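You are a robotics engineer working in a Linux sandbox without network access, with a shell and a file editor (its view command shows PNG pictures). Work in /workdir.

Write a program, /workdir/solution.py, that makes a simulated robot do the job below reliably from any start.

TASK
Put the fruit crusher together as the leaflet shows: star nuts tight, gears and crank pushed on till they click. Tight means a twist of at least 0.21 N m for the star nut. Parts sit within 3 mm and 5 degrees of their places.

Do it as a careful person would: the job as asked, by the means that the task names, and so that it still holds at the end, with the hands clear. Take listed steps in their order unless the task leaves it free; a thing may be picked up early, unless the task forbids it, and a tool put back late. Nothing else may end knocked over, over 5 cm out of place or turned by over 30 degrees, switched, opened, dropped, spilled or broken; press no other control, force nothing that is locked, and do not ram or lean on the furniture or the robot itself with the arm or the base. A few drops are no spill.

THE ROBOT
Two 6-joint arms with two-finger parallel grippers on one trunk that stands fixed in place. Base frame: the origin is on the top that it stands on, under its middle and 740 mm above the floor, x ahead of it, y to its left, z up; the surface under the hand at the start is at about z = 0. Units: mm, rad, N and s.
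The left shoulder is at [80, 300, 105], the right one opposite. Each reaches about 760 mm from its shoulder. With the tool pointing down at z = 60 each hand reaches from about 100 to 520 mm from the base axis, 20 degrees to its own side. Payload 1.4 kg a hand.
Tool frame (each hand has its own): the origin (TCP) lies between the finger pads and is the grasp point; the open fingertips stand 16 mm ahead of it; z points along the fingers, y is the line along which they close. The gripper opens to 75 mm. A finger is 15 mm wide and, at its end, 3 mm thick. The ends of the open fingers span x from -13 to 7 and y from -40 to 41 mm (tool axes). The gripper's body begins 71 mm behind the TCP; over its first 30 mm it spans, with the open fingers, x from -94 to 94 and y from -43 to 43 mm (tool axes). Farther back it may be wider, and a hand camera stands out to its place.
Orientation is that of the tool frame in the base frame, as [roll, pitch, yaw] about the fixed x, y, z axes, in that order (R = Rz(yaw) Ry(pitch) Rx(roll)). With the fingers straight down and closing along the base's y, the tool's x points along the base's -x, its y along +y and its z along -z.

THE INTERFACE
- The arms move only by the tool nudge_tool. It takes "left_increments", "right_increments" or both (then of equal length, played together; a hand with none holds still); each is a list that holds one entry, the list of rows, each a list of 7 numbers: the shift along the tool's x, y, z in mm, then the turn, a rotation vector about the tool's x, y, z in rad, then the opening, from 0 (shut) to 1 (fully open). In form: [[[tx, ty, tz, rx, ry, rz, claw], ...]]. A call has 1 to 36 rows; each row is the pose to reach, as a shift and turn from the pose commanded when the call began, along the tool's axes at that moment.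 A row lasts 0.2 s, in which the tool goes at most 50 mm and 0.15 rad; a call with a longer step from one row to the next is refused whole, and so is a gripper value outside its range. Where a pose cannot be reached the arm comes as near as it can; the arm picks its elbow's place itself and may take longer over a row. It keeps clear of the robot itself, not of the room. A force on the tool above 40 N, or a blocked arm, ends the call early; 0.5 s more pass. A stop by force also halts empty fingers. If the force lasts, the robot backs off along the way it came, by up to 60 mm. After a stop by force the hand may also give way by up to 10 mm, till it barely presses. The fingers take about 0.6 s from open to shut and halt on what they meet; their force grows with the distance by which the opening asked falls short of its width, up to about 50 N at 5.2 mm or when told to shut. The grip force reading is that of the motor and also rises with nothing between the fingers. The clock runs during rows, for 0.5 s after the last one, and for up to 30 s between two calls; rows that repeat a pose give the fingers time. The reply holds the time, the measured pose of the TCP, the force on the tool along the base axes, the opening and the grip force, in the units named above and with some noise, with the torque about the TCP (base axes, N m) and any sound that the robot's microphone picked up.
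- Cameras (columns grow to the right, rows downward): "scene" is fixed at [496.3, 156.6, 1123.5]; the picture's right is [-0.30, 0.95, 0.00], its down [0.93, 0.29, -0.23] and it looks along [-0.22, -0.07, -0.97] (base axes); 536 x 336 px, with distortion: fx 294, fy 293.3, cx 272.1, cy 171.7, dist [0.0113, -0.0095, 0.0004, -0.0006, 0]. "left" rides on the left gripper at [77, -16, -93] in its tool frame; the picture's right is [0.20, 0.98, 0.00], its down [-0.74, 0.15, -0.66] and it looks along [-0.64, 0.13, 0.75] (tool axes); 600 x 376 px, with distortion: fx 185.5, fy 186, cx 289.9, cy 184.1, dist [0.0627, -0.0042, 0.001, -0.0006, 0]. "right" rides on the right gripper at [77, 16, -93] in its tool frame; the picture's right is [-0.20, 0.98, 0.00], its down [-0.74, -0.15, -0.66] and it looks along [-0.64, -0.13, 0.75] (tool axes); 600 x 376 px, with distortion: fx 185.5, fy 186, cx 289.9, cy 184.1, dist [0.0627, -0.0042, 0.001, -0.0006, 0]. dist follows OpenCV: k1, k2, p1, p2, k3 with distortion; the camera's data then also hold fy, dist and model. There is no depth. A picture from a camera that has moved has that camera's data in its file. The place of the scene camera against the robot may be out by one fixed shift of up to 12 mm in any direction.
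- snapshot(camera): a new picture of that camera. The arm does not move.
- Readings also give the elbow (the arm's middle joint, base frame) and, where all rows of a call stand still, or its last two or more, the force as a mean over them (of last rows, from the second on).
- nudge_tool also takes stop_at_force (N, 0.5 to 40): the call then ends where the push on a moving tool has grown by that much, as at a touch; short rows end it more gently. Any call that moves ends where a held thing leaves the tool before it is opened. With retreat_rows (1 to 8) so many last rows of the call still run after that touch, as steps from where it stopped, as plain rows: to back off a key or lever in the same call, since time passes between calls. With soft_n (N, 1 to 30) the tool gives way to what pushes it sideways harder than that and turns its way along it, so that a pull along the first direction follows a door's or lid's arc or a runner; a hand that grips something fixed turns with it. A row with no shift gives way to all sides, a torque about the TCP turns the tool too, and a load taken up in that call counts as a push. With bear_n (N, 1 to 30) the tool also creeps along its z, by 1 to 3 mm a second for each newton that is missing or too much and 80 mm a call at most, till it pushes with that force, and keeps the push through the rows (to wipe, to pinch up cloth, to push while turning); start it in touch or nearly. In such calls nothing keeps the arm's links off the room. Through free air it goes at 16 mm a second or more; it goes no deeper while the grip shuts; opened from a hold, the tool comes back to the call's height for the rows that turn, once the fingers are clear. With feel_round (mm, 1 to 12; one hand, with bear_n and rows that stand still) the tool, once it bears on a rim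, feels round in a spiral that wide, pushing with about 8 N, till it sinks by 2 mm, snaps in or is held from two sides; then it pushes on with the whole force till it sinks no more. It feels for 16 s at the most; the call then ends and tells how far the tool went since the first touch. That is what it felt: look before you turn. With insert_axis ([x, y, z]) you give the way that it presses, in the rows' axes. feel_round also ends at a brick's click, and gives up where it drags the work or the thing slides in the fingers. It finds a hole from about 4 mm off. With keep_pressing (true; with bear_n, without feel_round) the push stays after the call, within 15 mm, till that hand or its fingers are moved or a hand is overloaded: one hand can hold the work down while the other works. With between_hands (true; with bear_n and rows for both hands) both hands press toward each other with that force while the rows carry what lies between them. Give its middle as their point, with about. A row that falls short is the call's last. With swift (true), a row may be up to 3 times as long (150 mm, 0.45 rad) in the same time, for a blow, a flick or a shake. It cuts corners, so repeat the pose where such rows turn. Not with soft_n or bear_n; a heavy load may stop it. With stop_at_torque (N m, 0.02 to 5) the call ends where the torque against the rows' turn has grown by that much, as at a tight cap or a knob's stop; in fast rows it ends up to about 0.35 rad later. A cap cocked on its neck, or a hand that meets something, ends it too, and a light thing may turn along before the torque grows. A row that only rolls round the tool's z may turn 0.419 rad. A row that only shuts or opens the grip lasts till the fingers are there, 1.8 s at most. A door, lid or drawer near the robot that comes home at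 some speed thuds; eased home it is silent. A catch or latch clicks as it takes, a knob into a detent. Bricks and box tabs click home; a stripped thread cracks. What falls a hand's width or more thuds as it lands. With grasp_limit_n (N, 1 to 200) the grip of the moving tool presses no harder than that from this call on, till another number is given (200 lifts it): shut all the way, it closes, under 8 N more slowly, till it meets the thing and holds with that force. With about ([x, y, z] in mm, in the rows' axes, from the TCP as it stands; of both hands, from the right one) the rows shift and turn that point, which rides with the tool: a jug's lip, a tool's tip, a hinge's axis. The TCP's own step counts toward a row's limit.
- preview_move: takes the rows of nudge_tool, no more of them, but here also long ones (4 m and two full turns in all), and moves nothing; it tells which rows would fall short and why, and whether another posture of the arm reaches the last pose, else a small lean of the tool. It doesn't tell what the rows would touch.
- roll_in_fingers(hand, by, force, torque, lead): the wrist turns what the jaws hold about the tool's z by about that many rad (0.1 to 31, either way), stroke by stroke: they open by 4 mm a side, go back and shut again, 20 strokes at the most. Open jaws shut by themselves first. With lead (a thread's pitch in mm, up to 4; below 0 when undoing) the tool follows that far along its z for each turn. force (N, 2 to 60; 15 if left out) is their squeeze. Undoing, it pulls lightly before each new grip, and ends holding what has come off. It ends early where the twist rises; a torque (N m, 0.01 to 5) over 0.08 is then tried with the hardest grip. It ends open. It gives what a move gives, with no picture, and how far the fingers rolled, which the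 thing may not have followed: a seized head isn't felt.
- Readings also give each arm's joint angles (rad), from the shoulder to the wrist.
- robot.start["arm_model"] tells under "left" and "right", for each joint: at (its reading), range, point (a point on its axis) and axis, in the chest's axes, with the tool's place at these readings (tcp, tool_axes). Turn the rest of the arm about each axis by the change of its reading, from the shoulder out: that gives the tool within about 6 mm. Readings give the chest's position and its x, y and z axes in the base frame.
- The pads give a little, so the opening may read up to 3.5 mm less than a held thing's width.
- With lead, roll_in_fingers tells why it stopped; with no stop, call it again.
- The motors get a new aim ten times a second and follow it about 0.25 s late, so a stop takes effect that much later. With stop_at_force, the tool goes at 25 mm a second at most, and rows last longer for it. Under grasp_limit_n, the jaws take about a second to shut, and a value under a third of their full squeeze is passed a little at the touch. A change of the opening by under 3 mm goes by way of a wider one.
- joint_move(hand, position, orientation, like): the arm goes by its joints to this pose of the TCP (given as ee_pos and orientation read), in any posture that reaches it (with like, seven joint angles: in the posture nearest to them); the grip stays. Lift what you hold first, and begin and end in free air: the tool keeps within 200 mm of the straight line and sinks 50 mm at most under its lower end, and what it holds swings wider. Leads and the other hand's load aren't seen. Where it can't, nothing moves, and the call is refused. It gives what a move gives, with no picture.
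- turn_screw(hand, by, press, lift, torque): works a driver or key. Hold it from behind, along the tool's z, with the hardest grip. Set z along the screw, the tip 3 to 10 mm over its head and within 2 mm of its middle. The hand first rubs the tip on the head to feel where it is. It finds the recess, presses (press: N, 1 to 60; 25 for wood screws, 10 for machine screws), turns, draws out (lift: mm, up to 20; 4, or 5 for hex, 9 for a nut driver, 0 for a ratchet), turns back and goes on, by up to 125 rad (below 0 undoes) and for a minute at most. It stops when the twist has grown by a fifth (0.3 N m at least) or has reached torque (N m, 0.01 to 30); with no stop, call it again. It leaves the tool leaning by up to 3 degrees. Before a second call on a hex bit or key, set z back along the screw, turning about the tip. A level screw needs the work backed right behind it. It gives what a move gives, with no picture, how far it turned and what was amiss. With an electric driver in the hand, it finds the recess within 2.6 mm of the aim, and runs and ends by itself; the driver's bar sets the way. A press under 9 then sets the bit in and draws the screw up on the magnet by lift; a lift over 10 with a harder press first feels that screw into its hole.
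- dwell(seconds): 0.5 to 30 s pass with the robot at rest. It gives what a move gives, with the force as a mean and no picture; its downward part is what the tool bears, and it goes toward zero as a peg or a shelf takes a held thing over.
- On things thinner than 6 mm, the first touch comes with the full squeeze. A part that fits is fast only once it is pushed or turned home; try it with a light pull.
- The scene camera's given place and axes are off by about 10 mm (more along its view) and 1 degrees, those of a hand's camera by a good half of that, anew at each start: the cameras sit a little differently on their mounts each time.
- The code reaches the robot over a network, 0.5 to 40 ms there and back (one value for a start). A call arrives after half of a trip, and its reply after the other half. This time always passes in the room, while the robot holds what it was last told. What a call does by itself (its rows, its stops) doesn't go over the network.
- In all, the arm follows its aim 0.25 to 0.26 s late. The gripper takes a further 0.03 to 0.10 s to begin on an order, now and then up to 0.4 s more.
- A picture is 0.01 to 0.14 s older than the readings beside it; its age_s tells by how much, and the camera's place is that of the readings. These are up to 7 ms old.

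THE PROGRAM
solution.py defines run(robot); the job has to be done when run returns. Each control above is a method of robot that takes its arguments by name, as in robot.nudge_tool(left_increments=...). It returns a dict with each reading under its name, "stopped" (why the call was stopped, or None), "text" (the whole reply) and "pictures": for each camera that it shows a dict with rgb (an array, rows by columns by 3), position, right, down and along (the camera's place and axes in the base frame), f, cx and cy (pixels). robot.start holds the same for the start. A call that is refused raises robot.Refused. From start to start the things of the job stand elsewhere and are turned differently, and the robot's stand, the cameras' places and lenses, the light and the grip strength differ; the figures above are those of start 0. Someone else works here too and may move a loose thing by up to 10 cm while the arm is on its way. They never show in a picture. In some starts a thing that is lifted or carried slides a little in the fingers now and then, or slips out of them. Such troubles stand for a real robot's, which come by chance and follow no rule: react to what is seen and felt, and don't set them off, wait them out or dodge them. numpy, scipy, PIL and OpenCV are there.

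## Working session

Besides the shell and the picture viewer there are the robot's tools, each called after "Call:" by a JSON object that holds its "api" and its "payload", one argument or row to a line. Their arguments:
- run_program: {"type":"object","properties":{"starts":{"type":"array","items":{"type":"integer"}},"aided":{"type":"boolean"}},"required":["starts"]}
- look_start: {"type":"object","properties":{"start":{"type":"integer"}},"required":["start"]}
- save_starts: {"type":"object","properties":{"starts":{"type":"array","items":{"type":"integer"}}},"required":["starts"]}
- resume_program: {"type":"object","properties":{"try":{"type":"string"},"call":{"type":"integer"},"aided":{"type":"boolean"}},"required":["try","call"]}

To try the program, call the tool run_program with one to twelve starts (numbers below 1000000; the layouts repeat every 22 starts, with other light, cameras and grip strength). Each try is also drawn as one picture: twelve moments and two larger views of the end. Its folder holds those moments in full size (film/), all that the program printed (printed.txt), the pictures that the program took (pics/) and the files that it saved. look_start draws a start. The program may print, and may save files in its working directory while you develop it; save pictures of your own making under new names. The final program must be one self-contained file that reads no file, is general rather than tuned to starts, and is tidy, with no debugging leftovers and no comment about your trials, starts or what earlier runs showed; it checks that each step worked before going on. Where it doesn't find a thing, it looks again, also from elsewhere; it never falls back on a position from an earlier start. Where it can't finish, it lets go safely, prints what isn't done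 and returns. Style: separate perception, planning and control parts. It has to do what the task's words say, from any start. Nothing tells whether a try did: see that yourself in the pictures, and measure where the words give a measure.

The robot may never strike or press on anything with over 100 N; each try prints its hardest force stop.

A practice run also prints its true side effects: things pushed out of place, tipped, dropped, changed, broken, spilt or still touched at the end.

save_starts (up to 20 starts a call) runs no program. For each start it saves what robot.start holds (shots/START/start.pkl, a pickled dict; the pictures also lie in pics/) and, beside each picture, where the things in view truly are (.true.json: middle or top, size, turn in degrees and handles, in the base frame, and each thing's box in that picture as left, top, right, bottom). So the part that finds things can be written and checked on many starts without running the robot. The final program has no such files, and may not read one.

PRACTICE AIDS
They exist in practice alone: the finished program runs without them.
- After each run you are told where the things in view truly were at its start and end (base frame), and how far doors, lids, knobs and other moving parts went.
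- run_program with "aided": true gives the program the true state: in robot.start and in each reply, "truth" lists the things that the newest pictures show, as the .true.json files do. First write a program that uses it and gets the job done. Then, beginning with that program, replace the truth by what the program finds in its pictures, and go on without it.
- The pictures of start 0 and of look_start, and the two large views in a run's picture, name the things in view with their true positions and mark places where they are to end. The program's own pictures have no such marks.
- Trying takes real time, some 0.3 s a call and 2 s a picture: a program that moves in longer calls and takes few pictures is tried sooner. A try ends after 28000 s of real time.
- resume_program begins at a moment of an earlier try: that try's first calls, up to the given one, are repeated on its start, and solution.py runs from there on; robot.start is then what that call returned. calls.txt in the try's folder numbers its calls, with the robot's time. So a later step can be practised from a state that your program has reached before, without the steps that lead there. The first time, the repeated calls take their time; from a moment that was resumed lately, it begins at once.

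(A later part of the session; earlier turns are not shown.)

```bash
cd /workdir; cat src/e_kinematics.py src/f_belief.py src/g_world.py
```

```text
# ======================================================================
# The arms' kinematics
# ======================================================================

SIDES = {"left": 1.0, "right": -1.0}
JOINT_LOW = np.array([-2.583, -1.536, 0.035, -1.536, 0.035, -2.059])
JOINT_HIGH = np.array([3.019, 2.059, 3.054, 1.536, 3.107, 2.059])
UPPER_ARM, FOREARM, WRIST = np.array([0, 0, 264.0]), np.array([-60, 0, 245.0]), np.array([0, 0, 74.0])
SHOULDER_OUT, TOOL_OUT = 20.0, np.array([44, 0, 166.3])
LINK_MASSES = ((1, (0, 0, 132), 1.24), (2, (-50, 0, 125), 0.85), (3, (-40, 0, 50), 0.46),
               (4, (0, 0, 0), 0.35), (5, (5, 0, 75), 0.75))
LINK_BALLS = ((1, (0, 0, 130)), (1, (0, 0, 200)), (1, (0, 0, 264)), (2, (-45, 0, 60)), (2, (-55, 0, 120)),
              (2, (-60, 0, 180)), (2, (-60, 0, 245)), (3, (-40, 0, 70)), (4, (0, 0, 0)))
LINK_RADIUS = 42.0


def arm_foot(side):
    return np.array([60, 300 * side, 105.0])


def link_poses(side, q):
    """The six links' poses for joint angles q, or for each of a stack of them."""
    q = np.asarray(q)
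    steps = ((arm_foot(side), rot_z(-side * q[..., 0])), (SHOULDER_OUT * X, rot_y(q[..., 1])),
             (UPPER_ARM, rot_y(q[..., 2])), (FOREARM, rot_y(q[..., 3])),
             (WRIST, rot_x(-side * (q[..., 4] - PI / 2))), (0, rot_z(-side * q[..., 5])))
    return list(itertools.accumulate((moved(rotation, offset) for offset, rotation in steps), np.matmul))


def forward(side, q):
    return link_poses(side, q)[5] @ shift(*TOOL_OUT)


def joint_screws(side, q):
    """Each joint's motion as a twist about the origin, in a column."""
    links = link_poses(side, q)
    axes = np.array([link[:3, :3] @ axis for link, axis in zip(links, (-side * Z, Y, Y, Y, -side * X, -side * Z))])
    return np.hstack([np.cross([link[:3, 3] for link in links], axes), axes]).T


def tool_jacobian(side, q):
    """The TCP's shift and turn for each joint's motion, in a column."""
    return adjoint(shift(*-forward(side, q)[:3, 3])) @ joint_screws(side, q)


def gravity_torques(side, q):
    """What the arm's weight does at each joint, in N m."""
    links, screws, torques = link_poses(side, q), joint_screws(side, q), np.zeros(6)
    for link, middle, mass in LINK_MASSES:
        x, y, _ = apply(links[link], middle)
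        torques[:link + 1] += (9.81e-3 * mass * np.array([0, 0, -1, -y, x, 0]) @ screws)[:link + 1]
    return torques


def backward(side, tool):
    """The joint angles for a tool pose, or for a stack of them; NaN where the arm is too short."""
    wrist = tool[..., :3, 3] - tool[..., :3, :3] @ TOOL_OUT - arm_foot(side)
    swing = np.arctan2(wrist[..., 1], wrist[..., 0])
    rest = rot_z(-swing) @ tool
    pitch = wrap(np.arctan2(rest[..., 0, 2], rest[..., 2, 2]) - 2.1) + 2.1
    rest = rot_y(-pitch) @ rest
    yaw = np.arctan2(-rest[..., 1, 2], rest[..., 2, 2])
    rest = rot_x(-yaw) @ rest
    roll = np.arctan2(rest[..., 1, 0], rest[..., 0, 0])
    out = np.hypot(wrist[..., 0], wrist[..., 1]) - SHOULDER_OUT - WRIST[2] * np.sin(pitch)
    up = wrist[..., 2] - WRIST[2] * np.cos(pitch)
    upper, fore = norm(UPPER_ARM), norm(FOREARM)
    cosine = (out ** 2 + up ** 2 - upper ** 2 - fore ** 2) / (2 * upper * fore)
    bend = np.arccos(np.where(np.abs(cosine) <= 1, cosine, np.nan))
    shoulder = np.arctan2(out, up) - np.arctan2(fore * np.sin(bend), upper + fore * np.cos(bend))
    elbow = bend + math.atan2(-FOREARM[0], FOREARM[2])
    return np.stack([-side * swing, shoulder, elbow, pitch - shoulder - elbow, PI / 2 - side * yaw, -side * roll], -1)


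WORK_LOW = np.maximum(JOINT_LOW, [-2.2, -1.2, 0.55, -9, 0.2, -9])
WORK_HIGH = np.minimum(JOINT_HIGH, [1.9, 9, 2.75, 9, 2.95, 9])


def joint_room(q):
    """How far the joints are from the ends of their useful ranges; below zero if out of reach."""
    return np.nan_to_num(np.minimum(q - WORK_LOW, WORK_HIGH - q).min(-1), nan=-9.0)


def camera_mount(side):
    along = np.array([-0.6428, 0.1332 * side, 0.7544])
    return axes_pose(along, (0.2029 * side, 0.9792, 0), (77.4, -16 * side, -94))


# ======================================================================
# Belief: one Kalman filter over the robot's errors and the things' poses
# ======================================================================

def spread(millimetres, degrees):
    """The covariance of a twist, from standard deviations along and about the three axes."""
    return np.diag(np.r_[np.broadcast_to(millimetres, 3), np.broadcast_to(degrees, 3) * DEG] ** 2)


def in_axes_of(t, covariance):
    """Re-expresses the covariance of a twist in the axes of t, about the same point."""
    a = adjoint(pose(t[:3, :3].T))
    return a @ covariance @ a.T


class Belief:
    def __init__(self):
        self.covariance, self.unknowns = np.zeros((0, 0)), []

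    def add(self, unknown, covariance):
        unknown.index = slice(len(self.covariance), len(self.covariance) + 6)
        self.unknowns.append(unknown)
        self.covariance = np.pad(self.covariance, (0, 6))
        self.loosen(unknown, covariance)

    def loosen(self, unknown, covariance, keep=1.0):
        """Keeps that share of the unknown's error and adds a new error to it."""
        self.covariance[unknown.index] *= keep
        self.covariance[:, unknown.index] *= keep
        self.covariance[unknown.index, unknown.index] += covariance

    def covariance_of(self, jacobian):
        return jacobian @ self.covariance @ jacobian.T

    def fuse(self, jacobian, information, pull):
        """Takes in a measurement of jacobian @ errors; pull() is information @ (measured - believed)."""
        shared = self.covariance @ jacobian.T
        gain = shared @ np.linalg.inv(np.eye(6) + information @ jacobian @ shared)
        self.covariance -= gain @ information @ shared.T
        self.covariance = (self.covariance + self.covariance.T) / 2
        done = np.zeros(len(gain))
        for _ in range(2):
            correction = gain @ (pull() + information @ jacobian @ done) - done
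            done += correction
            for unknown in self.unknowns:
                unknown.correct(correction[unknown.index])


class Offsets:
    """One error for each joint of an arm."""

    def __init__(self, belief, deviations):
        self.values = np.zeros(6)
        belief.add(self, np.diag(np.square(deviations)))

    def correct(self, change):
        self.values = self.values + change


class Body:
    """A pose on a parent (None is the room), known up to a small twist in its own axes."""

    def __init__(self, belief, parent, local, covariance):
        self.belief, self.parent, self.local = belief, parent, local
        belief.add(self, covariance)

    @property
    def pose(self):
        return self.parent.pose @ self.local if self.parent else self.local

    def correct(self, change):
        self.local = self.local @ from_twist(change)

    def jacobian(self):
        """How the body moves in the room with each of the belief's errors."""
        jacobian = self.parent.jacobian() if self.parent else np.zeros((6, len(self.belief.covariance)))
        jacobian[:, self.index] += adjoint(self.pose)
        return jacobian

    def jacobian_from(self, other):
        """How the body moves against another one, in its own axes."""
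        return adjoint(inverse(self.pose)) @ (self.jacobian() - other.jacobian())

    def put(self, parent, room_pose, covariance):
        """Forgets the earlier pose."""
        self.parent, self.local = parent, inverse(parent.pose) @ room_pose if parent else room_pose
        self.belief.loosen(self, covariance, keep=0.0)


class Linkage:
    """Where an arm truly is, from the angles that its motors read."""

    SAG = np.array([0, 0.9, 1.0, 6.5, 22, 0]) * 1e-3
    PLAY = np.array([2.8, 0.5, 0.4, 0.4, 1.0, 1.3]) * 1e-3
    WOBBLE = np.array([1.5, 1.2, 1.2, 2.0, 2.0, 2.0]) * 1e-3

    def __init__(self, belief, chest, side):
        self.belief, self.side = belief, side
        self.foot = Body(belief, chest, inverse(chest.local) @ shift(*arm_foot(side)), spread(1.2, 0.15))
        self.offsets = Offsets(belief, np.array([14, 14, 14, 55, 28, 38]) * 1e-3)
        self.wobble = Offsets(belief, self.WOBBLE)
        self.motors, self.bend = None, np.zeros(6)
        self.tool = Body(belief, self, shift(0.5, 0, 1.5), spread(0.8, 0.15))
        self.camera = Body(belief, self.tool, camera_mount(side), spread((4, 4, 6.5), 0.5))

    def read(self, motors, direction):
        """New motor angles; direction is the way each joint is being pulled, from -1 to 1."""
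        if self.motors is not None:
            travel = np.abs(motors - self.motors).max()
            keep = math.exp(-travel / 0.5) * (0.95 if travel > 0.003 else 1.0)
            self.wobble.values = self.wobble.values * keep
            self.belief.loosen(self.wobble, np.diag(self.WOBBLE ** 2) * (1 - keep ** 2), keep)
        self.motors = motors
        self.bend = self.SAG * gravity_torques(self.side, motors) - self.PLAY * direction

    @property
    def errors(self):
        return self.offsets.values + self.wobble.values + self.bend

    @property
    def base(self):
        return self.foot.pose @ shift(*-arm_foot(self.side))

    @property
    def pose(self):
        return self.base @ forward(self.side, self.motors + self.errors)

    def jacobian(self):
        jacobian = self.foot.jacobian()
        screws = adjoint(self.base) @ joint_screws(self.side, self.motors + self.errors)
        jacobian[:, self.offsets.index] += screws
        jacobian[:, self.wobble.index] += screws
        return jacobian

    def room(self, motors):
        """How far the joints are from the ends of their useful ranges, both as they are read and truly."""
        return np.minimum(joint_room(motors), joint_room(motors + self.errors) + 0.02)

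    def eased(self, tool):
        """The tool's pose, leaned about the TCP by as much as the wrist needs to reach it."""
        for _ in range(4):
            motors = self.motors_for(tool)
            excess = motors[3] + max(self.errors[3] - 0.02, 0) - JOINT_HIGH[3] + 0.03
            if excess > 0:
                tool = turned(tool, -1.3 * excess * self.links_at(motors)[3][:3, 1], tool[:3, 3])
        return tool

    def links_at(self, motors):
        base = self.base
        return [base @ link for link in link_poses(self.side, motors + self.errors)]

    def tool_at(self, motors):
        return self.base @ forward(self.side, motors + self.errors) @ self.tool.local

    def motors_for(self, tool):
        return backward(self.side, inverse(self.base) @ tool @ inverse(self.tool.local)) - self.errors


# ======================================================================
# The world as the robot believes it to be
# ======================================================================

WORK_AREA = ((100, 545), (-620, 700))


def about_middle(shape, room_pose, covariance):
    """The covariance of a shape's twist, from one in the room's axes about its middle."""
    a = adjoint(shift(*shape.middle) @ pose(room_pose[:3, :3].T))
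    return a @ covariance @ a.T


class Thing(Body):
    def __init__(self, belief, kind):
        super().__init__(belief, None, np.eye(4), np.zeros((6, 6)))
        self.kind, self.shape, self.known = kind, kind.shape, False

    @property
    def middle(self):
        return apply(self.pose, self.shape.middle)

    def put(self, parent, room_pose, covariance):
        super().put(parent, room_pose, covariance)
        self.known = True

    def about_middle(self, room_pose, covariance):
        return about_middle(self.shape, room_pose, covariance)

    def about_parent(self, covariance):
        """The covariance of the thing's twist, from one in its parent's axes."""
        a = adjoint(inverse(self.local))
        return a @ covariance @ a.T


class Hand(Linkage):
    """An arm with its gripper."""

    def __init__(self, belief, chest, name):
        super().__init__(belief, chest, SIDES[name])
        self.name, self.camera_shape = name, camera_shape(SIDES[name])
        self.gap, self.held, self.grip = FULL_GAP, None, None

    def fingers(self, tool, gap):
        return [(finger, tool @ shift(y=sign * gap / 2)) for finger, sign in zip(FINGERS, SIGNS)]

    def bodies(self):
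        """The shapes of the whole arm, each with its pose."""
        tool, links = self.tool.pose, self.links_at(self.motors)
        return (self.fingers(tool, self.gap) + [(PALM, tool), (self.camera_shape, tool)]
                + [(shape, links[k]) for k, shape in LINK_SHAPES.items()])


class World:
    def __init__(self):
        self.belief = Belief()
        chest = Body(self.belief, None, shift(z=105) @ rot_y(-1 * DEG), spread((5, 4, 3.5), (0.6, 1.0, 1.8)))
        self.hands = [Hand(self.belief, chest, name) for name in SIDES]
        self.things = []
        self.board, self.frame = self.add(BOARD), self.add(FRAME)
        self.board.local = shift(np.mean(WORK_AREA[0]), 0, BOARD_TOP)

    def add(self, kind):
        self.things.append(Thing(self.belief, kind))
        return self.things[-1]

    def other(self, hand):
        return self.hands[hand is self.hands[0]]

    def holder(self, thing):
        return next((hand for hand in self.hands if hand.held is thing), None)

    def beyond_board(self, point):
        """How far a point lies beyond the board's nearest edge, and the way out over that edge."""
        local = apply(inverse(self.board.pose), point)[:2]
        beyond = np.abs(local) - self.board.shape.high[:2]
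        return beyond.max(), self.board.pose[:3, beyond.argmax()] * np.sign(local[beyond.argmax()])

    def ground(self, point):
        return BOARD_TOP if not self.board.known or self.beyond_board(point)[0] < 0 else 0.0

    def has_room(self, shape, placed):
        """Whether the shape stays out of the known things."""
        points = apply(placed, shape.skin(shape.radius / 4))
        return all(thing.shape.outside_by(apply(inverse(thing.pose), points)).min() > -3 for thing in self.things
                   if thing.known and thing is not self.board
                   and norm(thing.middle - apply(placed, shape.middle)) < thing.shape.radius + shape.radius)
```

```bash
cd /workdir; cat src/h_pictures.py src/i_eyes.py
```

```text
# ======================================================================
# Perception I: pictures, and fitting a shape's edges to a picture
# ======================================================================

def soft_step(x):
    return 1 / (1 + np.exp(-np.clip(x, -20, 20)))


def tint_likeness(colours, board_colour, tint):
    """How much each colour looks like the tint, from 0 to 1, in the light that falls on the board."""
    logs = np.log((np.maximum(colours, 0) + 4) / (board_colour + 4).astype(np.float32))
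    light, red, blue = logs[..., 1], logs[..., 0] - logs[..., 1], logs[..., 2] - logs[..., 1]
    if tint == "board":
        return soft_step((light + 0.2) / 0.12)
    if tint == "brass":
        return soft_step((0.5 * red - blue - 0.38) / 0.07)
    if tint == "red":
        return soft_step((red + 0.5 * blue - 0.33) / 0.06)
    green = soft_step((-red - 0.35 * blue - 0.14) / 0.035)
    if tint == "green":
        return green
    if tint == "black":
        dark = soft_step((-light - 1.0 + 1.5 * np.clip(blue - red, 0, 0.35)) / 0.12)
        return dark * (1 - green) * soft_step((0.3 - red) / 0.05) * soft_step((blue + 0.4) / 0.07)
    neutral = soft_step((blue - red - 0.18) / 0.04) * (1 - green)
    return neutral * soft_step((light + (0.65 if tint == "white" else 1.2)) / 0.13)


class Picture:
    """An image with its lens; covers are the robot's parts, in the camera's axes."""

    def __init__(self, shot, camera):
        self.image = cv2.GaussianBlur(shot["rgb"].astype(np.float32), (0, 0), 0.6)
        self.size = np.array(self.image.shape[1::-1])
        self.focal = np.array([shot["f"], shot.get("fy", shot["f"])])
        self.centre = np.array([shot["cx"], shot["cy"]])
        self.distortion = np.array(shot.get("dist", np.zeros(5)))
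        self.camera, self.covers, self.board_colour = camera, [], None

    @property
    def pose(self):
        return self.camera.pose

    def project(self, points):
        """The pixels of points that are given in the camera's axes."""
        depth = np.maximum(points[..., 2], 1e-3)
        x, y = points[..., 0] / depth, points[..., 1] / depth
        k1, k2, p1, p2, _ = self.distortion
        r2 = np.minimum(x * x + y * y, 6)
        gain = 1 + k1 * r2 + k2 * r2 * r2
        return np.stack([x * gain + 2 * p1 * x * y + p2 * (r2 + 2 * x * x),
                         y * gain + p1 * (r2 + 2 * y * y) + 2 * p2 * x * y], -1) * self.focal + self.centre

    def in_sight(self, points, covers, margin=1.0):
        """Which of the points, given in the camera's axes, are in the image and behind no cover."""
        pixels = self.project(points)
        seen = (points[:, 2] > 20) & (pixels > 3).all(1) & (pixels < self.size - 4).all(1)
        for shape, placed in covers:
            if seen.any():
                back = inverse(placed)
                seen[seen] = ~shape.hides(back[:3, 3], apply(back, points[seen]), margin)
        return seen

    def colours(self, pixels):
        """The colours at a two-dimensional array of pixels."""
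        return cv2.remap(self.image, pixels.astype(np.float32), None, cv2.INTER_CUBIC, borderMode=cv2.BORDER_REPLICATE)

    def likeness(self, colours, tint):
        return tint_likeness(colours, self.board_colour, tint)


class Evidence:
    """Maps of the edges and tints in a part of a picture, to score many placings of a contour at once."""

    def __init__(self, picture, low, high):
        self.picture, self.low = picture, np.clip(low, 0, picture.size - 4).astype(int)
        high = np.clip(high, self.low + 4, picture.size).astype(int)
        self.crop, self.maps = picture.image[self.low[1]:high[1], self.low[0]:high[0]], {}
        dx, dy = (cv2.Sobel(self.crop, cv2.CV_32F, *order, scale=1 / 8) for order in ((1, 0), (0, 1)))
        xx, xy, yy = (cv2.transform(product, np.ones((1, 3))) for product in (dx * dx, dx * dy, dy * dy))
        slopes = [np.sqrt(np.maximum(c * c * xx + 2 * c * s * xy + s * s * yy, 0))
                  for c, s, _ in (map(float, heading(k * PI / 6)) for k in range(6))]
        self.layers = {None: [slope / (slope + 10) for slope in slopes]}

    def read(self, tint, blur, layer, pixels):
        """Values from a blurred map of a tint, or with no tint from those of the edges' six directions."""
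        if tint not in self.layers:
            self.layers[tint] = [self.picture.likeness(self.crop, tint)]
        if (tint, blur) not in self.maps:
            self.maps[tint, blur] = np.array([np.pad(cv2.GaussianBlur(values, (0, 0), blur), 1)
                                              for values in self.layers[tint]])
        at = np.clip(pixels + (1.5 - self.low).astype(np.float32), 0, np.float32(self.crop.shape[1::-1]) + 1)
        return self.maps[tint, blur][layer, at[..., 1].astype(np.int32), at[..., 0].astype(np.int32)]

    def scores(self, contour, pixels, blur):
        """How well the contour fits with its points at each of these sets of pixels."""
        pixels, weights = pixels.astype(np.float32), (contour.weights / contour.weights.sum()).astype(np.float32)
        layer = np.round(np.arctan2(contour.normals[:, 1], contour.normals[:, 0]) / (PI / 6)).astype(int) % 6
        scores = self.read(None, blur, layer, pixels) @ weights
        for tint in set(contour.edges.tints[contour.rim]):
            rim = contour.rim & (contour.edges.tints == tint)
            step = ((0.8 + 0.6 * blur) * contour.normals[rim]).astype(np.float32)
            inside, outside = (self.read(TINTS[tint], blur, 0, pixels[:, rim] + k * step) for k in (-1, 1))
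            scores += 0.7 * (inside - outside) @ weights[rim]
        return scores


class Contour:
    """The edges that a shape would show in a picture, and how they move with a twist of the shape."""

    def __init__(self, picture, shape, placed, covers, most=350):
        eye = inverse(placed)[:3, 3]
        edges, outline = shape.edges_seen_from(eye)
        seen = picture.in_sight(apply(placed, edges.points), covers)
        self.share = edges.lengths[seen].sum() / max(edges.lengths.sum(), 1e-6)
        stride = max(int(math.ceil(seen.sum() / most)), 1)
        index = np.flatnonzero(seen)[::stride]
        self.picture, self.edges, outline = picture, edges[index], outline[index]
        self.outward = unit(self.edges.normals.sum(1))
        self.move_to(placed)
        rays = self.edges.points - eye
        beside = unit(np.cross(rays, self.edges.directions))
        beside *= np.sign((beside * self.outward).sum(1))[:, None]
        passing = rays + beside * np.linalg.norm(rays, axis=1, keepdims=True) * 2 / picture.focal[0]
        self.rim = outline & (self.edges.tints > 0) & ~shape.hides(eye, eye + 3 * passing, 0.0)
        self.outward = np.where(outline[:, None], beside, self.outward)
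        self.move_to(placed)
        self.length = stride * self.lengths.sum()
        self.weights = np.minimum(stride * self.lengths, 6) * self.edges.crispness * np.where(outline, 1, 0.6)

    def move_to(self, placed):
        points = self.edges.points
        self.pixels = self.picture.project(apply(placed, points))
        shifted = self.picture.project(apply(placed, points + 0.05 * np.eye(3)[:, None]))
        by_shift = np.moveaxis(shifted - self.pixels, 0, -1) / 0.05
        self.jacobian = np.concatenate([by_shift, np.cross(points[:, None], by_shift)], -1)
        along = np.einsum("nij,nj->ni", by_shift, self.edges.directions)
        self.lengths = np.linalg.norm(along, axis=1) * self.edges.lengths
        normals = unit(np.c_[-along[:, 1], along[:, 0]])
        self.normals = normals * np.where(np.einsum("ni,nij,nj->n", normals, by_shift, self.outward) < 0, -1, 1)[:, None]
        self.slopes = np.einsum("ni,nij->nj", self.normals, self.jacobian)

    def likeness(self, colours):
        """For colours that are sampled across each edge, how much they look like its tint."""
        result = np.zeros(colours.shape[:2], np.float32)
        for tint in set(self.edges.tints[self.rim]):
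            rows = self.rim & (self.edges.tints == tint)
            result[rows] = self.picture.likeness(colours[rows], TINTS[tint])
        return result

    def nearest_edges(self, reach):
        """For each point the way to the likeliest edge along its normal, that edge's clarity, and the tint's fall."""
        steps = np.arange(-math.ceil(2 * reach) - 2.5, math.ceil(2 * reach) + 2.6, 0.5)
        across = self.pixels[:, None] + self.normals[:, None] * steps[:, None]
        along = np.c_[self.normals[:, 1], -self.normals[:, 0]][:, None]
        colours = sum(self.picture.colours(across + k * along) for k in (-1, 0, 1)) / 3
        slope = np.linalg.norm(colours[:, 2:] - colours[:, :-2], axis=2)[:, 1:-1]
        likeness = self.likeness(colours)
        fall = likeness[:, :-6] - likeness[:, 6:]
        before, here, after, steps = slope[:, :-2], slope[:, 1:-1], slope[:, 2:], steps[3:-3]
        appeal = np.sqrt(here) * np.exp(-0.5 * (steps / (1.5 * reach)) ** 2) * (1 + 1.5 * np.clip(fall, -0.4, 1))
        appeal[(here < before) | (here <= after) | (here < 2.5)] = 0
        rows, best = np.arange(len(appeal)), appeal.argmax(1)
        a, b, c = before[rows, best], here[rows, best], after[rows, best]
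        found = appeal[rows, best] > 0
        ways = np.where(found, steps[best] + 0.25 * (a - c) / np.minimum(a - 2 * b + c, -1e-6), 0)
        return ways, found * b / (b + 6), fall[:, len(steps) // 2]

    def search(self, covariance, rng):
        """The twist, within the covariance, that lays the edges best on the picture."""
        wander, prior = self.wander(covariance), np.linalg.inv(covariance)
        evidence = Evidence(self.picture, self.pixels.min(0) - 3 * wander - 8, self.pixels.max(0) + 3 * wander + 8)
        mean, scatter = np.zeros(6), covariance
        for blur in np.geomspace(np.clip(wander / 2.5, 1, 4), 0.7, 3 if wander < 4 else 6):
            twists = rng.multivariate_normal(mean, scatter, 400 if wander < 4 else 900, method="cholesky")
            twists[0] = mean
            pixels = (twists @ self.jacobian.reshape(-1, 6).T).reshape(len(twists), -1, 2) + self.pixels
            scores = evidence.scores(self, pixels, blur) - 0.002 * ((twists @ prior) * twists).sum(1)
            elite = twists[np.argsort(-scores)[:25]]
            mean, scatter = elite[:6].mean(0), 1.3 * np.cov(elite.T) + 1e-4 * covariance
        return mean

    def wander(self, covariance):
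        """By how many pixels the edges may be off."""
        return math.sqrt(np.percentile(((self.slopes @ covariance) * self.slopes).sum(1), 85))


@dataclass
class Sighting:
    """A shape's pose in a camera's axes, with what the picture tells about it and how well it fits."""
    placed: np.ndarray
    information: np.ndarray = field(default_factory=lambda: np.zeros((6, 6)))
    pull: np.ndarray = field(default_factory=lambda: np.zeros(6))
    edges: float = 0.0
    tint: float = 0.0
    share: float = 0.0
    length: float = 0.0

    @property
    def score(self):
        return 0.7 * self.edges + 0.3 * self.tint


def measure_edges(contour, reach):
    """The ways to the picture's edges, and the weight of each in a least-squares fit."""
    ways, clarity, _ = contour.nearest_edges(reach)
    return ways, clarity * contour.weights / (6 * (0.25 * reach + 0.1) ** 2)


def robust(weights, residuals, reach):
    return weights / (1 + (residuals / (0.7 * reach)) ** 2) ** 2


def judge(contour, placed):
    """The sighting of a shape at the pose that its contour is in."""
    ways, clarity, fall = contour.nearest_edges(0.7)
    weights = robust(clarity * contour.weights / (6 * 0.28 ** 2), ways, 0.7)
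    hits = np.minimum(1.6 * clarity, 1) * np.exp(-0.5 * (ways / 0.6) ** 2)
    edges = np.average(hits, weights=contour.weights)
    rim = contour.rim & (contour.weights > 0)
    tint = np.average(fall[rim], weights=contour.weights[rim]) if rim.sum() > 4 else edges
    return Sighting(placed, (contour.slopes.T * weights) @ contour.slopes, contour.slopes.T @ (weights * ways),
                    edges, tint, contour.share, contour.length)


def fit_shape(picture, shape, expected, covariance, covers, rng):
    """Finds the shape near its expected pose in the camera's axes; covariance is that of a twist of it."""
    contour = Contour(picture, shape, expected, covers, most=130)
    if len(contour.pixels) < 12:
        return Sighting(expected, share=contour.share)
    placed, prior = expected, np.linalg.inv(covariance)
    if contour.wander(covariance) > 1.0:
        placed = expected @ from_twist(contour.search(covariance, rng))
    contour = Contour(picture, shape, placed, covers)
    for count, reach in enumerate((2.0, 1.5, 1.0, 0.8, 0.7)):
        if len(contour.pixels) < 12:
            return Sighting(expected, share=contour.share)
        ways, weights = measure_edges(contour, reach)
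        strayed, step = to_twist(inverse(expected) @ placed), np.zeros(6)
        for _ in range(4):
            weighted = contour.slopes.T * robust(weights, ways - contour.slopes @ step, reach)
            step = np.linalg.solve(weighted @ contour.slopes + prior, weighted @ ways - prior @ strayed)
        placed = placed @ from_twist(step)
        if count == 1:
            contour = Contour(picture, shape, placed, covers)
        else:
            contour.move_to(placed)
    return judge(contour, placed)


# ======================================================================
# Perception II: looking at things that are roughly known
# ======================================================================

GOOD_FIT, SURE_FIT = 0.36, 0.5
OPEN_FINGERS = open_fingers_shape()


class Eyes:
    def __init__(self, robot, world):
        self.robot, self.world, self.rng = robot, world, np.random.default_rng(0)
        self.board_hues = {}
        given = robot.start["pictures"]["scene"]
        axes = np.column_stack([given["right"], given["down"], given["along"]])
        self.scene_camera = Body(world.belief, None, pose(Rotation.from_matrix(axes).as_matrix(), given["position"]),
                                 spread((11, 11, 18), 0.8))

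    def overview(self):
        """A new picture of the scene camera."""
        picture = Picture(self.robot.snapshot(camera="scene")["pictures"]["scene"], self.scene_camera)
        picture.covers = [(shape, inverse(picture.pose) @ placed)
                          for hand in self.world.hands for shape, placed in hand.bodies()]
        self.gauge_light(picture)
        return picture

    def picture(self, hand):
        """A new picture of a hand's camera."""
        picture = Picture(self.robot.snapshot(camera=hand.name)["pictures"][hand.name], hand.camera)
        bodies = hand.bodies()[:3] + self.world.other(hand).bodies()
        picture.covers = [(shape, inverse(hand.camera.pose) @ placed) for shape, placed in bodies]
        self.gauge_light(picture)
        return picture

    def covers(self, picture, but=None):
        back = inverse(picture.pose)
        return picture.covers + [(thing.shape, back @ thing.pose) for thing in self.world.things
                                 if thing.known and thing is not but]

    def gauge_light(self, picture):
        """Finds the colour that the bare board has in the picture."""
        board = self.world.board
        grid = np.stack(np.meshgrid(np.arange(-140, 141, 20), np.arange(-400, 401, 20), 0), -1).reshape(-1, 3)
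        points = apply(inverse(picture.pose) @ board.pose, grid)
        points = points[picture.in_sight(points, self.covers(picture, board), margin=6.0)]
        colours = self.board_hues.setdefault(picture.camera, [])
        if len(points) > 12 or not colours:
            pixels = picture.project(points)[None] if len(points) > 12 else self.rng.random((1, 500, 2)) * picture.size
            colours.append(np.median(picture.colours(pixels)[0], axis=0))
        hue = np.median([colour / colour[1] for colour in colours], axis=0)
        picture.board_colour = hue * math.sqrt(colours[-1][1] * np.median([colour[1] for colour in colours]))

    def sight(self, picture, thing, slack=0.0, twist=np.zeros(6)):
        """Fits the thing near where it is believed to be, or a twist away; slack is a covariance to search beyond that."""
        covariance = self.world.belief.covariance_of(thing.jacobian_from(picture.camera))
        covariance = 1.5 * covariance + slack + thing.about_middle(thing.pose, spread(0.3, 0.2))
        return fit_shape(picture, thing.shape, inverse(picture.pose) @ thing.pose @ from_twist(twist), covariance,
                         self.covers(picture, thing), self.rng)

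    def follow(self, picture, thing, slack=None):
        """Learns from the picture where the thing is, and tells whether it was seen.

        If it fits poorly where it should be, it is sought as far around as the covariance slack.
        """
        sighting = self.sight(picture, thing)
        if slack is not None and sighting.score < SURE_FIT:
            twists = self.rng.multivariate_normal(np.zeros(6), slack, 14) * np.linspace(0, 1.3, 14)[:, None]
            other = max((self.sight(picture, thing, slack / 4, twist) for twist in twists),
                        key=lambda s: s.score * (s.length > 0.6 * sighting.length))
            if other.score > max(sighting.score + 0.12, GOOD_FIT + 0.05) and other.length > 40:
                self.world.belief.loosen(thing, slack)
                sighting = other
        seen = sighting.score > GOOD_FIT and sighting.length > 40
        if seen:
            self.accept(picture, thing, thing.shape, sighting, thing.kind.round)
        return seen

    def accept(self, picture, body, shape, sighting, is_round=False):
        """Takes a sighting into the belief, allowing for errors that all of its edges share."""
        middle = apply(sighting.placed, shape.middle)
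        pixel, reach = norm(middle) / picture.focal[0], min(shape.radius, norm(middle) / 2)
        across = math.hypot(0.1, 0.15 * pixel)
        shared = spread((across, across, across * max(norm(middle) / reach, 1)), across / reach / DEG)
        to_body = adjoint(inverse(sighting.placed) @ axes_pose(middle, X, middle))
        shared = to_body @ shared @ to_body.T + is_round * np.diag([0, 0, 0, 0, 0, 1.0])
        damping = np.linalg.inv(np.eye(6) + sighting.information @ shared)

        def pull():
            residual = to_twist(inverse(body.pose) @ picture.pose @ sighting.placed)
            return damping @ (sighting.information @ residual + sighting.pull)

        self.world.belief.fuse(body.jacobian_from(picture.camera), damping @ sighting.information, pull)

    def find_own_fingers(self, hand, picture):
        """Finds how the camera sits on the hand, from the open fingers in its picture."""
        covariance = self.world.belief.covariance_of(hand.tool.jacobian_from(hand.camera))
        expected = inverse(hand.camera.local)
        sighting = max((fit_shape(picture, OPEN_FINGERS, expected, 1.5 * covariance, [], self.rng) for _ in range(3)),
                       key=lambda s: s.score)
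        if sighting.score > 0.45:
            self.accept(picture, hand.tool, OPEN_FINGERS, sighting)
        return sighting
```

```bash
cd /workdir; cat src/j_finding.py src/k_space.py
```

```text
# ======================================================================
# Perception III: finding things that may lie anywhere
# ======================================================================

CELL = 3.0
TINT_GROUPS = (("green",), ("red",), ("white", "grey", "black"), ("brass",))


@dataclass
class Find:
    """A thing of some kind that a picture shows, with the covariance that its way of lying allows."""
    kind: Kind
    sighting: Sighting
    covariance: np.ndarray


class Finder:
    def __init__(self, eyes):
        self.eyes, self.world = eyes, eyes.world

    def patches(self, picture, tints, height, farthest):
        """The middles and areas of tinted patches that no known thing explains, the largest first."""
        xs, ys = np.arange(*WORK_AREA[0], CELL), np.arange(*WORK_AREA[1], CELL)
        points = grid(xs, ys, height)
        seen = apply(inverse(picture.pose), points)
        colours = picture.colours(picture.project(seen).reshape(len(xs), len(ys), 2))
        tinted = np.max([picture.likeness(colours, tint) for tint in tints], axis=0).ravel() > 0.5
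        tinted &= np.linalg.norm(seen, axis=1) < farthest
        tinted[tinted] = picture.in_sight(seen[tinted], self.eyes.covers(picture, self.world.board), margin=4.0)
        mask = cv2.morphologyEx(tinted.reshape(len(xs), len(ys)).astype(np.uint8), cv2.MORPH_CLOSE, np.ones((3, 3)))
        _, _, stats, middles = cv2.connectedComponentsWithStats(mask)
        patches = [(np.array([xs[0] + CELL * row, ys[0] + CELL * column, height]), CELL ** 2 * cells)
                   for (column, row), cells in zip(middles[1:], stats[1:, cv2.CC_STAT_AREA])]
        return sorted(patches, key=lambda patch: -patch[1])

    def ways_to_lie(self, kind, spot):
        """The poses that a thing can have at a spot, and how freely it may depart from them."""
        step = np.clip(12 / kind.shape.radius, 10 * DEG, 30 * DEG)
        turns = [rot_z(yaw) @ rest for rest in kind.rests
                 for yaw in np.arange(0, 2 * PI / (kind.symmetry if abs(rest[2, 2]) > 0.99 else 1) - 0.01, step)]
        beyond, outward = self.world.beyond_board(spot)
        if kind is FRAME or abs(beyond) > min(kind.shape.radius + 8, 45):
            level = BOARD_TOP if kind is FRAME or beyond < 0 else 0.0
            return [kind.standing(t, *spot[:2], level) for t in turns], spread((3, 3, 0.4), (0.4, 0.4, step / 3 / DEG))
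        poses = [kind.standing(t, *spot[:2], BOARD_TOP if beyond < 2 else 0.0) for t in turns]
        for tilt in (10, 20, 30) if kind.round else (20,):
            leaning = turn(np.cross(Z, outward) * tilt * DEG * min(30 / kind.shape.radius, 1))
            poses += [kind.standing(leaning @ t, *spot[:2], 1.0) for t in turns]
        lean = min(150 / kind.shape.radius, 6)
        return poses, spread(4, (lean, lean, step / 3 / DEG))

    def best_fit(self, picture, evidence, kind, spot):
        """The likeliest pose of a thing of this kind around a spot."""
        back, covers, shape = inverse(picture.pose), self.eyes.covers(picture, self.world.board), kind.shape
        pixel = norm(apply(back, spot)) / picture.focal[0]
        reach = max(kind.patch_offset * shape.radius, 9)
        blur = round(float(np.clip(shape.radius / 35 / pixel, 1.2, 3.5)), 1)
        steps = np.linspace(-reach, reach, 2 * int(reach / (1.5 * blur * pixel) + 1) + 1)
        offsets, guesses = grid(steps, steps, 0), []
        poses, covariance = self.ways_to_lie(kind, spot)
        for placed in poses:
            contour = Contour(picture, shape, back @ placed, picture.covers, most=90)
            if len(contour.pixels) > 12 and contour.share > 0.3:
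                points = apply(back @ placed, contour.edges.points) + (offsets @ back[:3, :3].T)[:, None]
                scores = evidence.scores(contour, picture.project(points), blur)
                guesses.append((scores.max(), moved(placed, offsets[scores.argmax()])))
        finds = []
        for _, placed in sorted(guesses, key=lambda guess: -guess[0])[:5]:
            search = about_middle(shape, placed, covariance + spread(1.5 + shape.radius / 30, 0.5))
            sighting = fit_shape(picture, shape, back @ placed, search, covers, self.eyes.rng)
            if sighting.share > 0.45 and self.world.has_room(shape, picture.pose @ sighting.placed):
                finds.append(Find(kind, sighting, covariance))
        return max(finds, key=lambda find: find.sighting.score, default=None)

    def identify(self, picture, evidence, kinds, spot, area):
        """What a patch most likely is, or None."""
        finds = [self.best_fit(picture, evidence, kind, spot) for kind in kinds
                 if kind.patch_area[0] < area < kind.patch_area[1]]
        best = max(filter(None, finds), key=lambda find: find.sighting.score, default=None)
        return best if best and best.sighting.score > SURE_FIT else None

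    def place(self, picture, thing, find):
        """Takes a find into the belief."""
        placed = picture.pose @ find.sighting.placed
        level = thing.kind.at_rest(placed, self.world.ground(apply(placed, thing.shape.middle)))
        if find.covariance[2, 2] < 1:
            eye, middle = picture.pose[:3, 3], apply(placed, thing.shape.middle)
            sinking = apply(level, thing.shape.middle)[2] - middle[2]
            placed = moved(level, (middle - eye) * [1, 1, 0] * sinking / (middle - eye)[2])
        thing.put(None, placed, thing.about_middle(placed, find.covariance + spread((20, 20, 0), (0, 0, 10))))
        self.eyes.accept(picture, thing, thing.shape, find.sighting, thing.kind.round)

    def scan(self, picture, farthest=380.0):
        """Finds in the picture what it can of the things whose places are not known."""
        evidence = Evidence(picture, np.zeros(2), picture.size)
        for tints in TINT_GROUPS:
            things = [thing for thing in self.world.things if thing.kind.tint in tints]
            if all(thing.known for thing in things):
                continue
            height = 70.0 if self.world.frame in things else 22.0
            for spot, area in self.patches(picture, tints, height, farthest)[:10]:
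                wanted = {thing.kind: thing for thing in things if not thing.known}
                covers = self.eyes.covers(picture, self.world.board)
                if wanted and picture.in_sight(apply(inverse(picture.pose), spot[None]), covers[len(picture.covers):])[0]:
                    rivals = dict.fromkeys(thing.kind for thing in things if thing.kind in wanted or thing.kind.small)
                    find = self.identify(picture, evidence, rivals, spot, area)
                    if find and find.kind in wanted:
                        self.place(picture, wanted[find.kind], find)
# ======================================================================
# Planning I: clearance and routes through free air
# ======================================================================

class Setback(Exception):
    """A step did not go as planned; the message says what was seen or felt."""


FAR = 30.0
STAND = Shape([cylinder(48, 0, 900, corners=8),
               Solid(grid((-400, -60), (-500, 600), 0)[[0, 1, 3, 2]], grid((-500, -340), (-500, 600), 700)[[0, 1, 3, 2]])]
              + [solid for s in SIGNS for solid in (cylinder(48, 0, 150, at=(60, 300 * s), corners=8),
                                                    box(22, 98, *span(s, 195, 405), 0, 24))], 50.0)
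HAND_HULL = np.vstack([PALM.corners, grid((-76, 6), (-48, 48), -60.7), PAD + 20 * Y, PAD - 20 * Y])


@functools.cache
def hand_skin(shape, fine):
    """Points on a part of the hand; the fine ones lie closest at the fingertips."""
    if not fine:
        return shape.skin(20)
    points = shape.skin(12)
    return np.vstack([points[points[:, 2] < -15], shape.skin(4)[shape.skin(4)[:, 2] > -15]]) if shape in FINGERS else points


class Space:
    """What a hand has to keep clear of."""

    def __init__(self, world, hand, ignore=(), other_arm=True):
        self.world, self.hand = world, hand
        bodies = [(thing.shape, thing.pose) for thing in world.things
                  if thing.known and thing not in ignore and thing.parent is not hand.tool and thing is not world.board]
        bodies += [(STAND, np.eye(4)), (BLOCK, world.board.pose)]
        bodies += world.other(hand).bodies() if other_arm else []
        self.bodies = [(shape, inverse(placed), apply(placed, shape.corners)) for shape, placed in bodies]
        self.on_board = inverse(world.board.pose)

    def height(self, points):
        """How far points are from the board and the table."""
        beside = (np.abs(apply(self.on_board, points)[..., :2]) - self.world.board.shape.high[:2]).max(-1)
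        return np.minimum(points[..., 2], np.maximum(beside, points[..., 2] - BOARD_TOP))

    def distances(self, points, far=FAR):
        """From each point to the nearest body, as far as far."""
        flat = points.reshape(-1, 3)
        result, low, high = np.full(len(flat), far), flat.min(0) - far, flat.max(0) + far
        for shape, back, corners in self.bodies:
            if (corners.max(0) > low).all() and (corners.min(0) < high).all():
                local = apply(back, flat)
                near = np.flatnonzero(((local > shape.low - far) & (local < shape.high + far)).all(1))
                if len(near):
                    result[near] = np.minimum(result[near], shape.outside_by(local[near]))
        return result.reshape(points.shape[:-1])

    def clearance(self, motors, gap, held=None, fine=False):
        """For a stack of joint angles, how far arm, hand and what it holds are from the bodies and from the floor."""
        hand = self.hand
        parts = hand.fingers(np.eye(4), gap) + [(PALM, np.eye(4)), (hand.camera_shape, np.eye(4))]
        skin = [apply(placed, hand_skin(shape, fine)) for shape, placed in parts]
        skin += [apply(held.local, held.shape.skin(15))] if held else []
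        links = hand.links_at(motors)
        points = apply(links[5] @ shift(*TOOL_OUT) @ hand.tool.local, np.vstack(skin))
        balls = np.stack([apply(links[link], middle) for link, middle in LINK_BALLS], 1)
        nearest = np.minimum(self.distances(points), LINK_SHAPES[1].outside_by(
            apply(inverse(links[1]), points).reshape(-1, 3)).reshape(points.shape[:-1])).min(1)
        nearest = np.minimum(nearest, self.distances(balls, FAR + LINK_RADIUS).min(1) - LINK_RADIUS)
        return nearest, np.minimum(self.height(points).min(1), self.height(balls).min(1) - LINK_RADIUS)

    def free(self, motors, gap, held=None, fine=False):
        return np.minimum(*self.clearance(motors, gap, held, fine))

    def route(self, start, goal, gap, held=None):
        """Joint angles to pass through from start to goal, keeping well clear except near those two."""
        hand, rng, ends = self.hand, np.random.default_rng(1), np.array([start, goal])
        tips, margins = hand.tool_at(ends)[:, :3, 3], self.free(ends, gap, held) - 2

        def clear(motors, slope):
            away = np.linalg.norm(hand.tool_at(motors)[:, None, :3, 3] - tips, axis=2)
            return self.free(motors, gap, held) > np.minimum((margins + slope * away).min(1), 6 + 70 * slope)

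        @functools.cache
        def passable(a, b, slope):
            path = np.linspace(stops[a], stops[b], int(sweep(stops[a], stops[b]) / 20) + 5)[1:-1]
            return all(clear(path[k::3], slope).all() for k in (1, 2, 0))

        stops = [start, goal]
        for end in ends:
            tool = hand.tool_at(end)
            stops += [hand.motors_for(moved(tool @ shift(z=-back), up * Z)) for back in (0, 40) for up in (30, 70, 130)]
            stops += [hand.motors_for(moved(tool, 40 * heading(k * PI / 2) + 80 * Z)) for k in range(4)]
            stops += [end - angle * np.eye(6)[1] for angle in (0.15, 0.35, 0.6)]
        middle = ends.mean(0) * [1, 0, 0, 0, 0, 1] + [0, -0.1, 1.3, 1.2, PI / 2, 0]
        stops += list(middle + np.linspace(0, 1, 14)[:, None] * rng.normal(0, [0.6, 0.3, 0.3, 0.2, 0.4, 0.6], (14, 6)))
        stops = np.array(stops[:2] + [stop for stop in stops[2:] if hand.room(stop) > -0.02])
        for slope in (0.2, 0.1, 0.01):
            lengths = sweep(stops[:, None], stops) + 150
            if not passable(0, 1, slope):
                lengths[:, 2 + np.flatnonzero(~clear(stops[2:], slope))] = np.inf
            for _ in range(400):
                before, way = dijkstra(lengths, indices=0, return_predecessors=True)[1], [1]
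                while way[0] > 0:
                    way.insert(0, before[way[0]])
                if way[0] < 0:
                    break
                blocked = next((leg for leg in zip(way, way[1:]) if not passable(*leg, slope)), None)
                if not blocked:
                    return list(stops[way[1:]])
                lengths[blocked] = np.inf
        raise Setback(f"no free way for the {hand.name} arm")


def sweep(a, b):
    """Roughly how far the hand's parts travel between two sets of joint angles."""
    return np.linalg.norm((b - a) * [480, 520, 430, 260, 190, 130], axis=-1)


def awkwardness(hand, motors):
    """A cost for postures near the joints' ends, with a folded wrist, or far stretched; infinite if out of reach."""
    room = hand.room(motors)
    cost = (8 * np.maximum(0.2 - room, 0) + 3 * np.maximum(np.abs(motors[..., 4] - PI / 2) - 0.9, 0)
            + 0.1 * np.abs(motors[..., 5]) + np.maximum(1.0 - motors[..., 2], 0))
    return np.where(room > 0.05, cost, np.inf)
```

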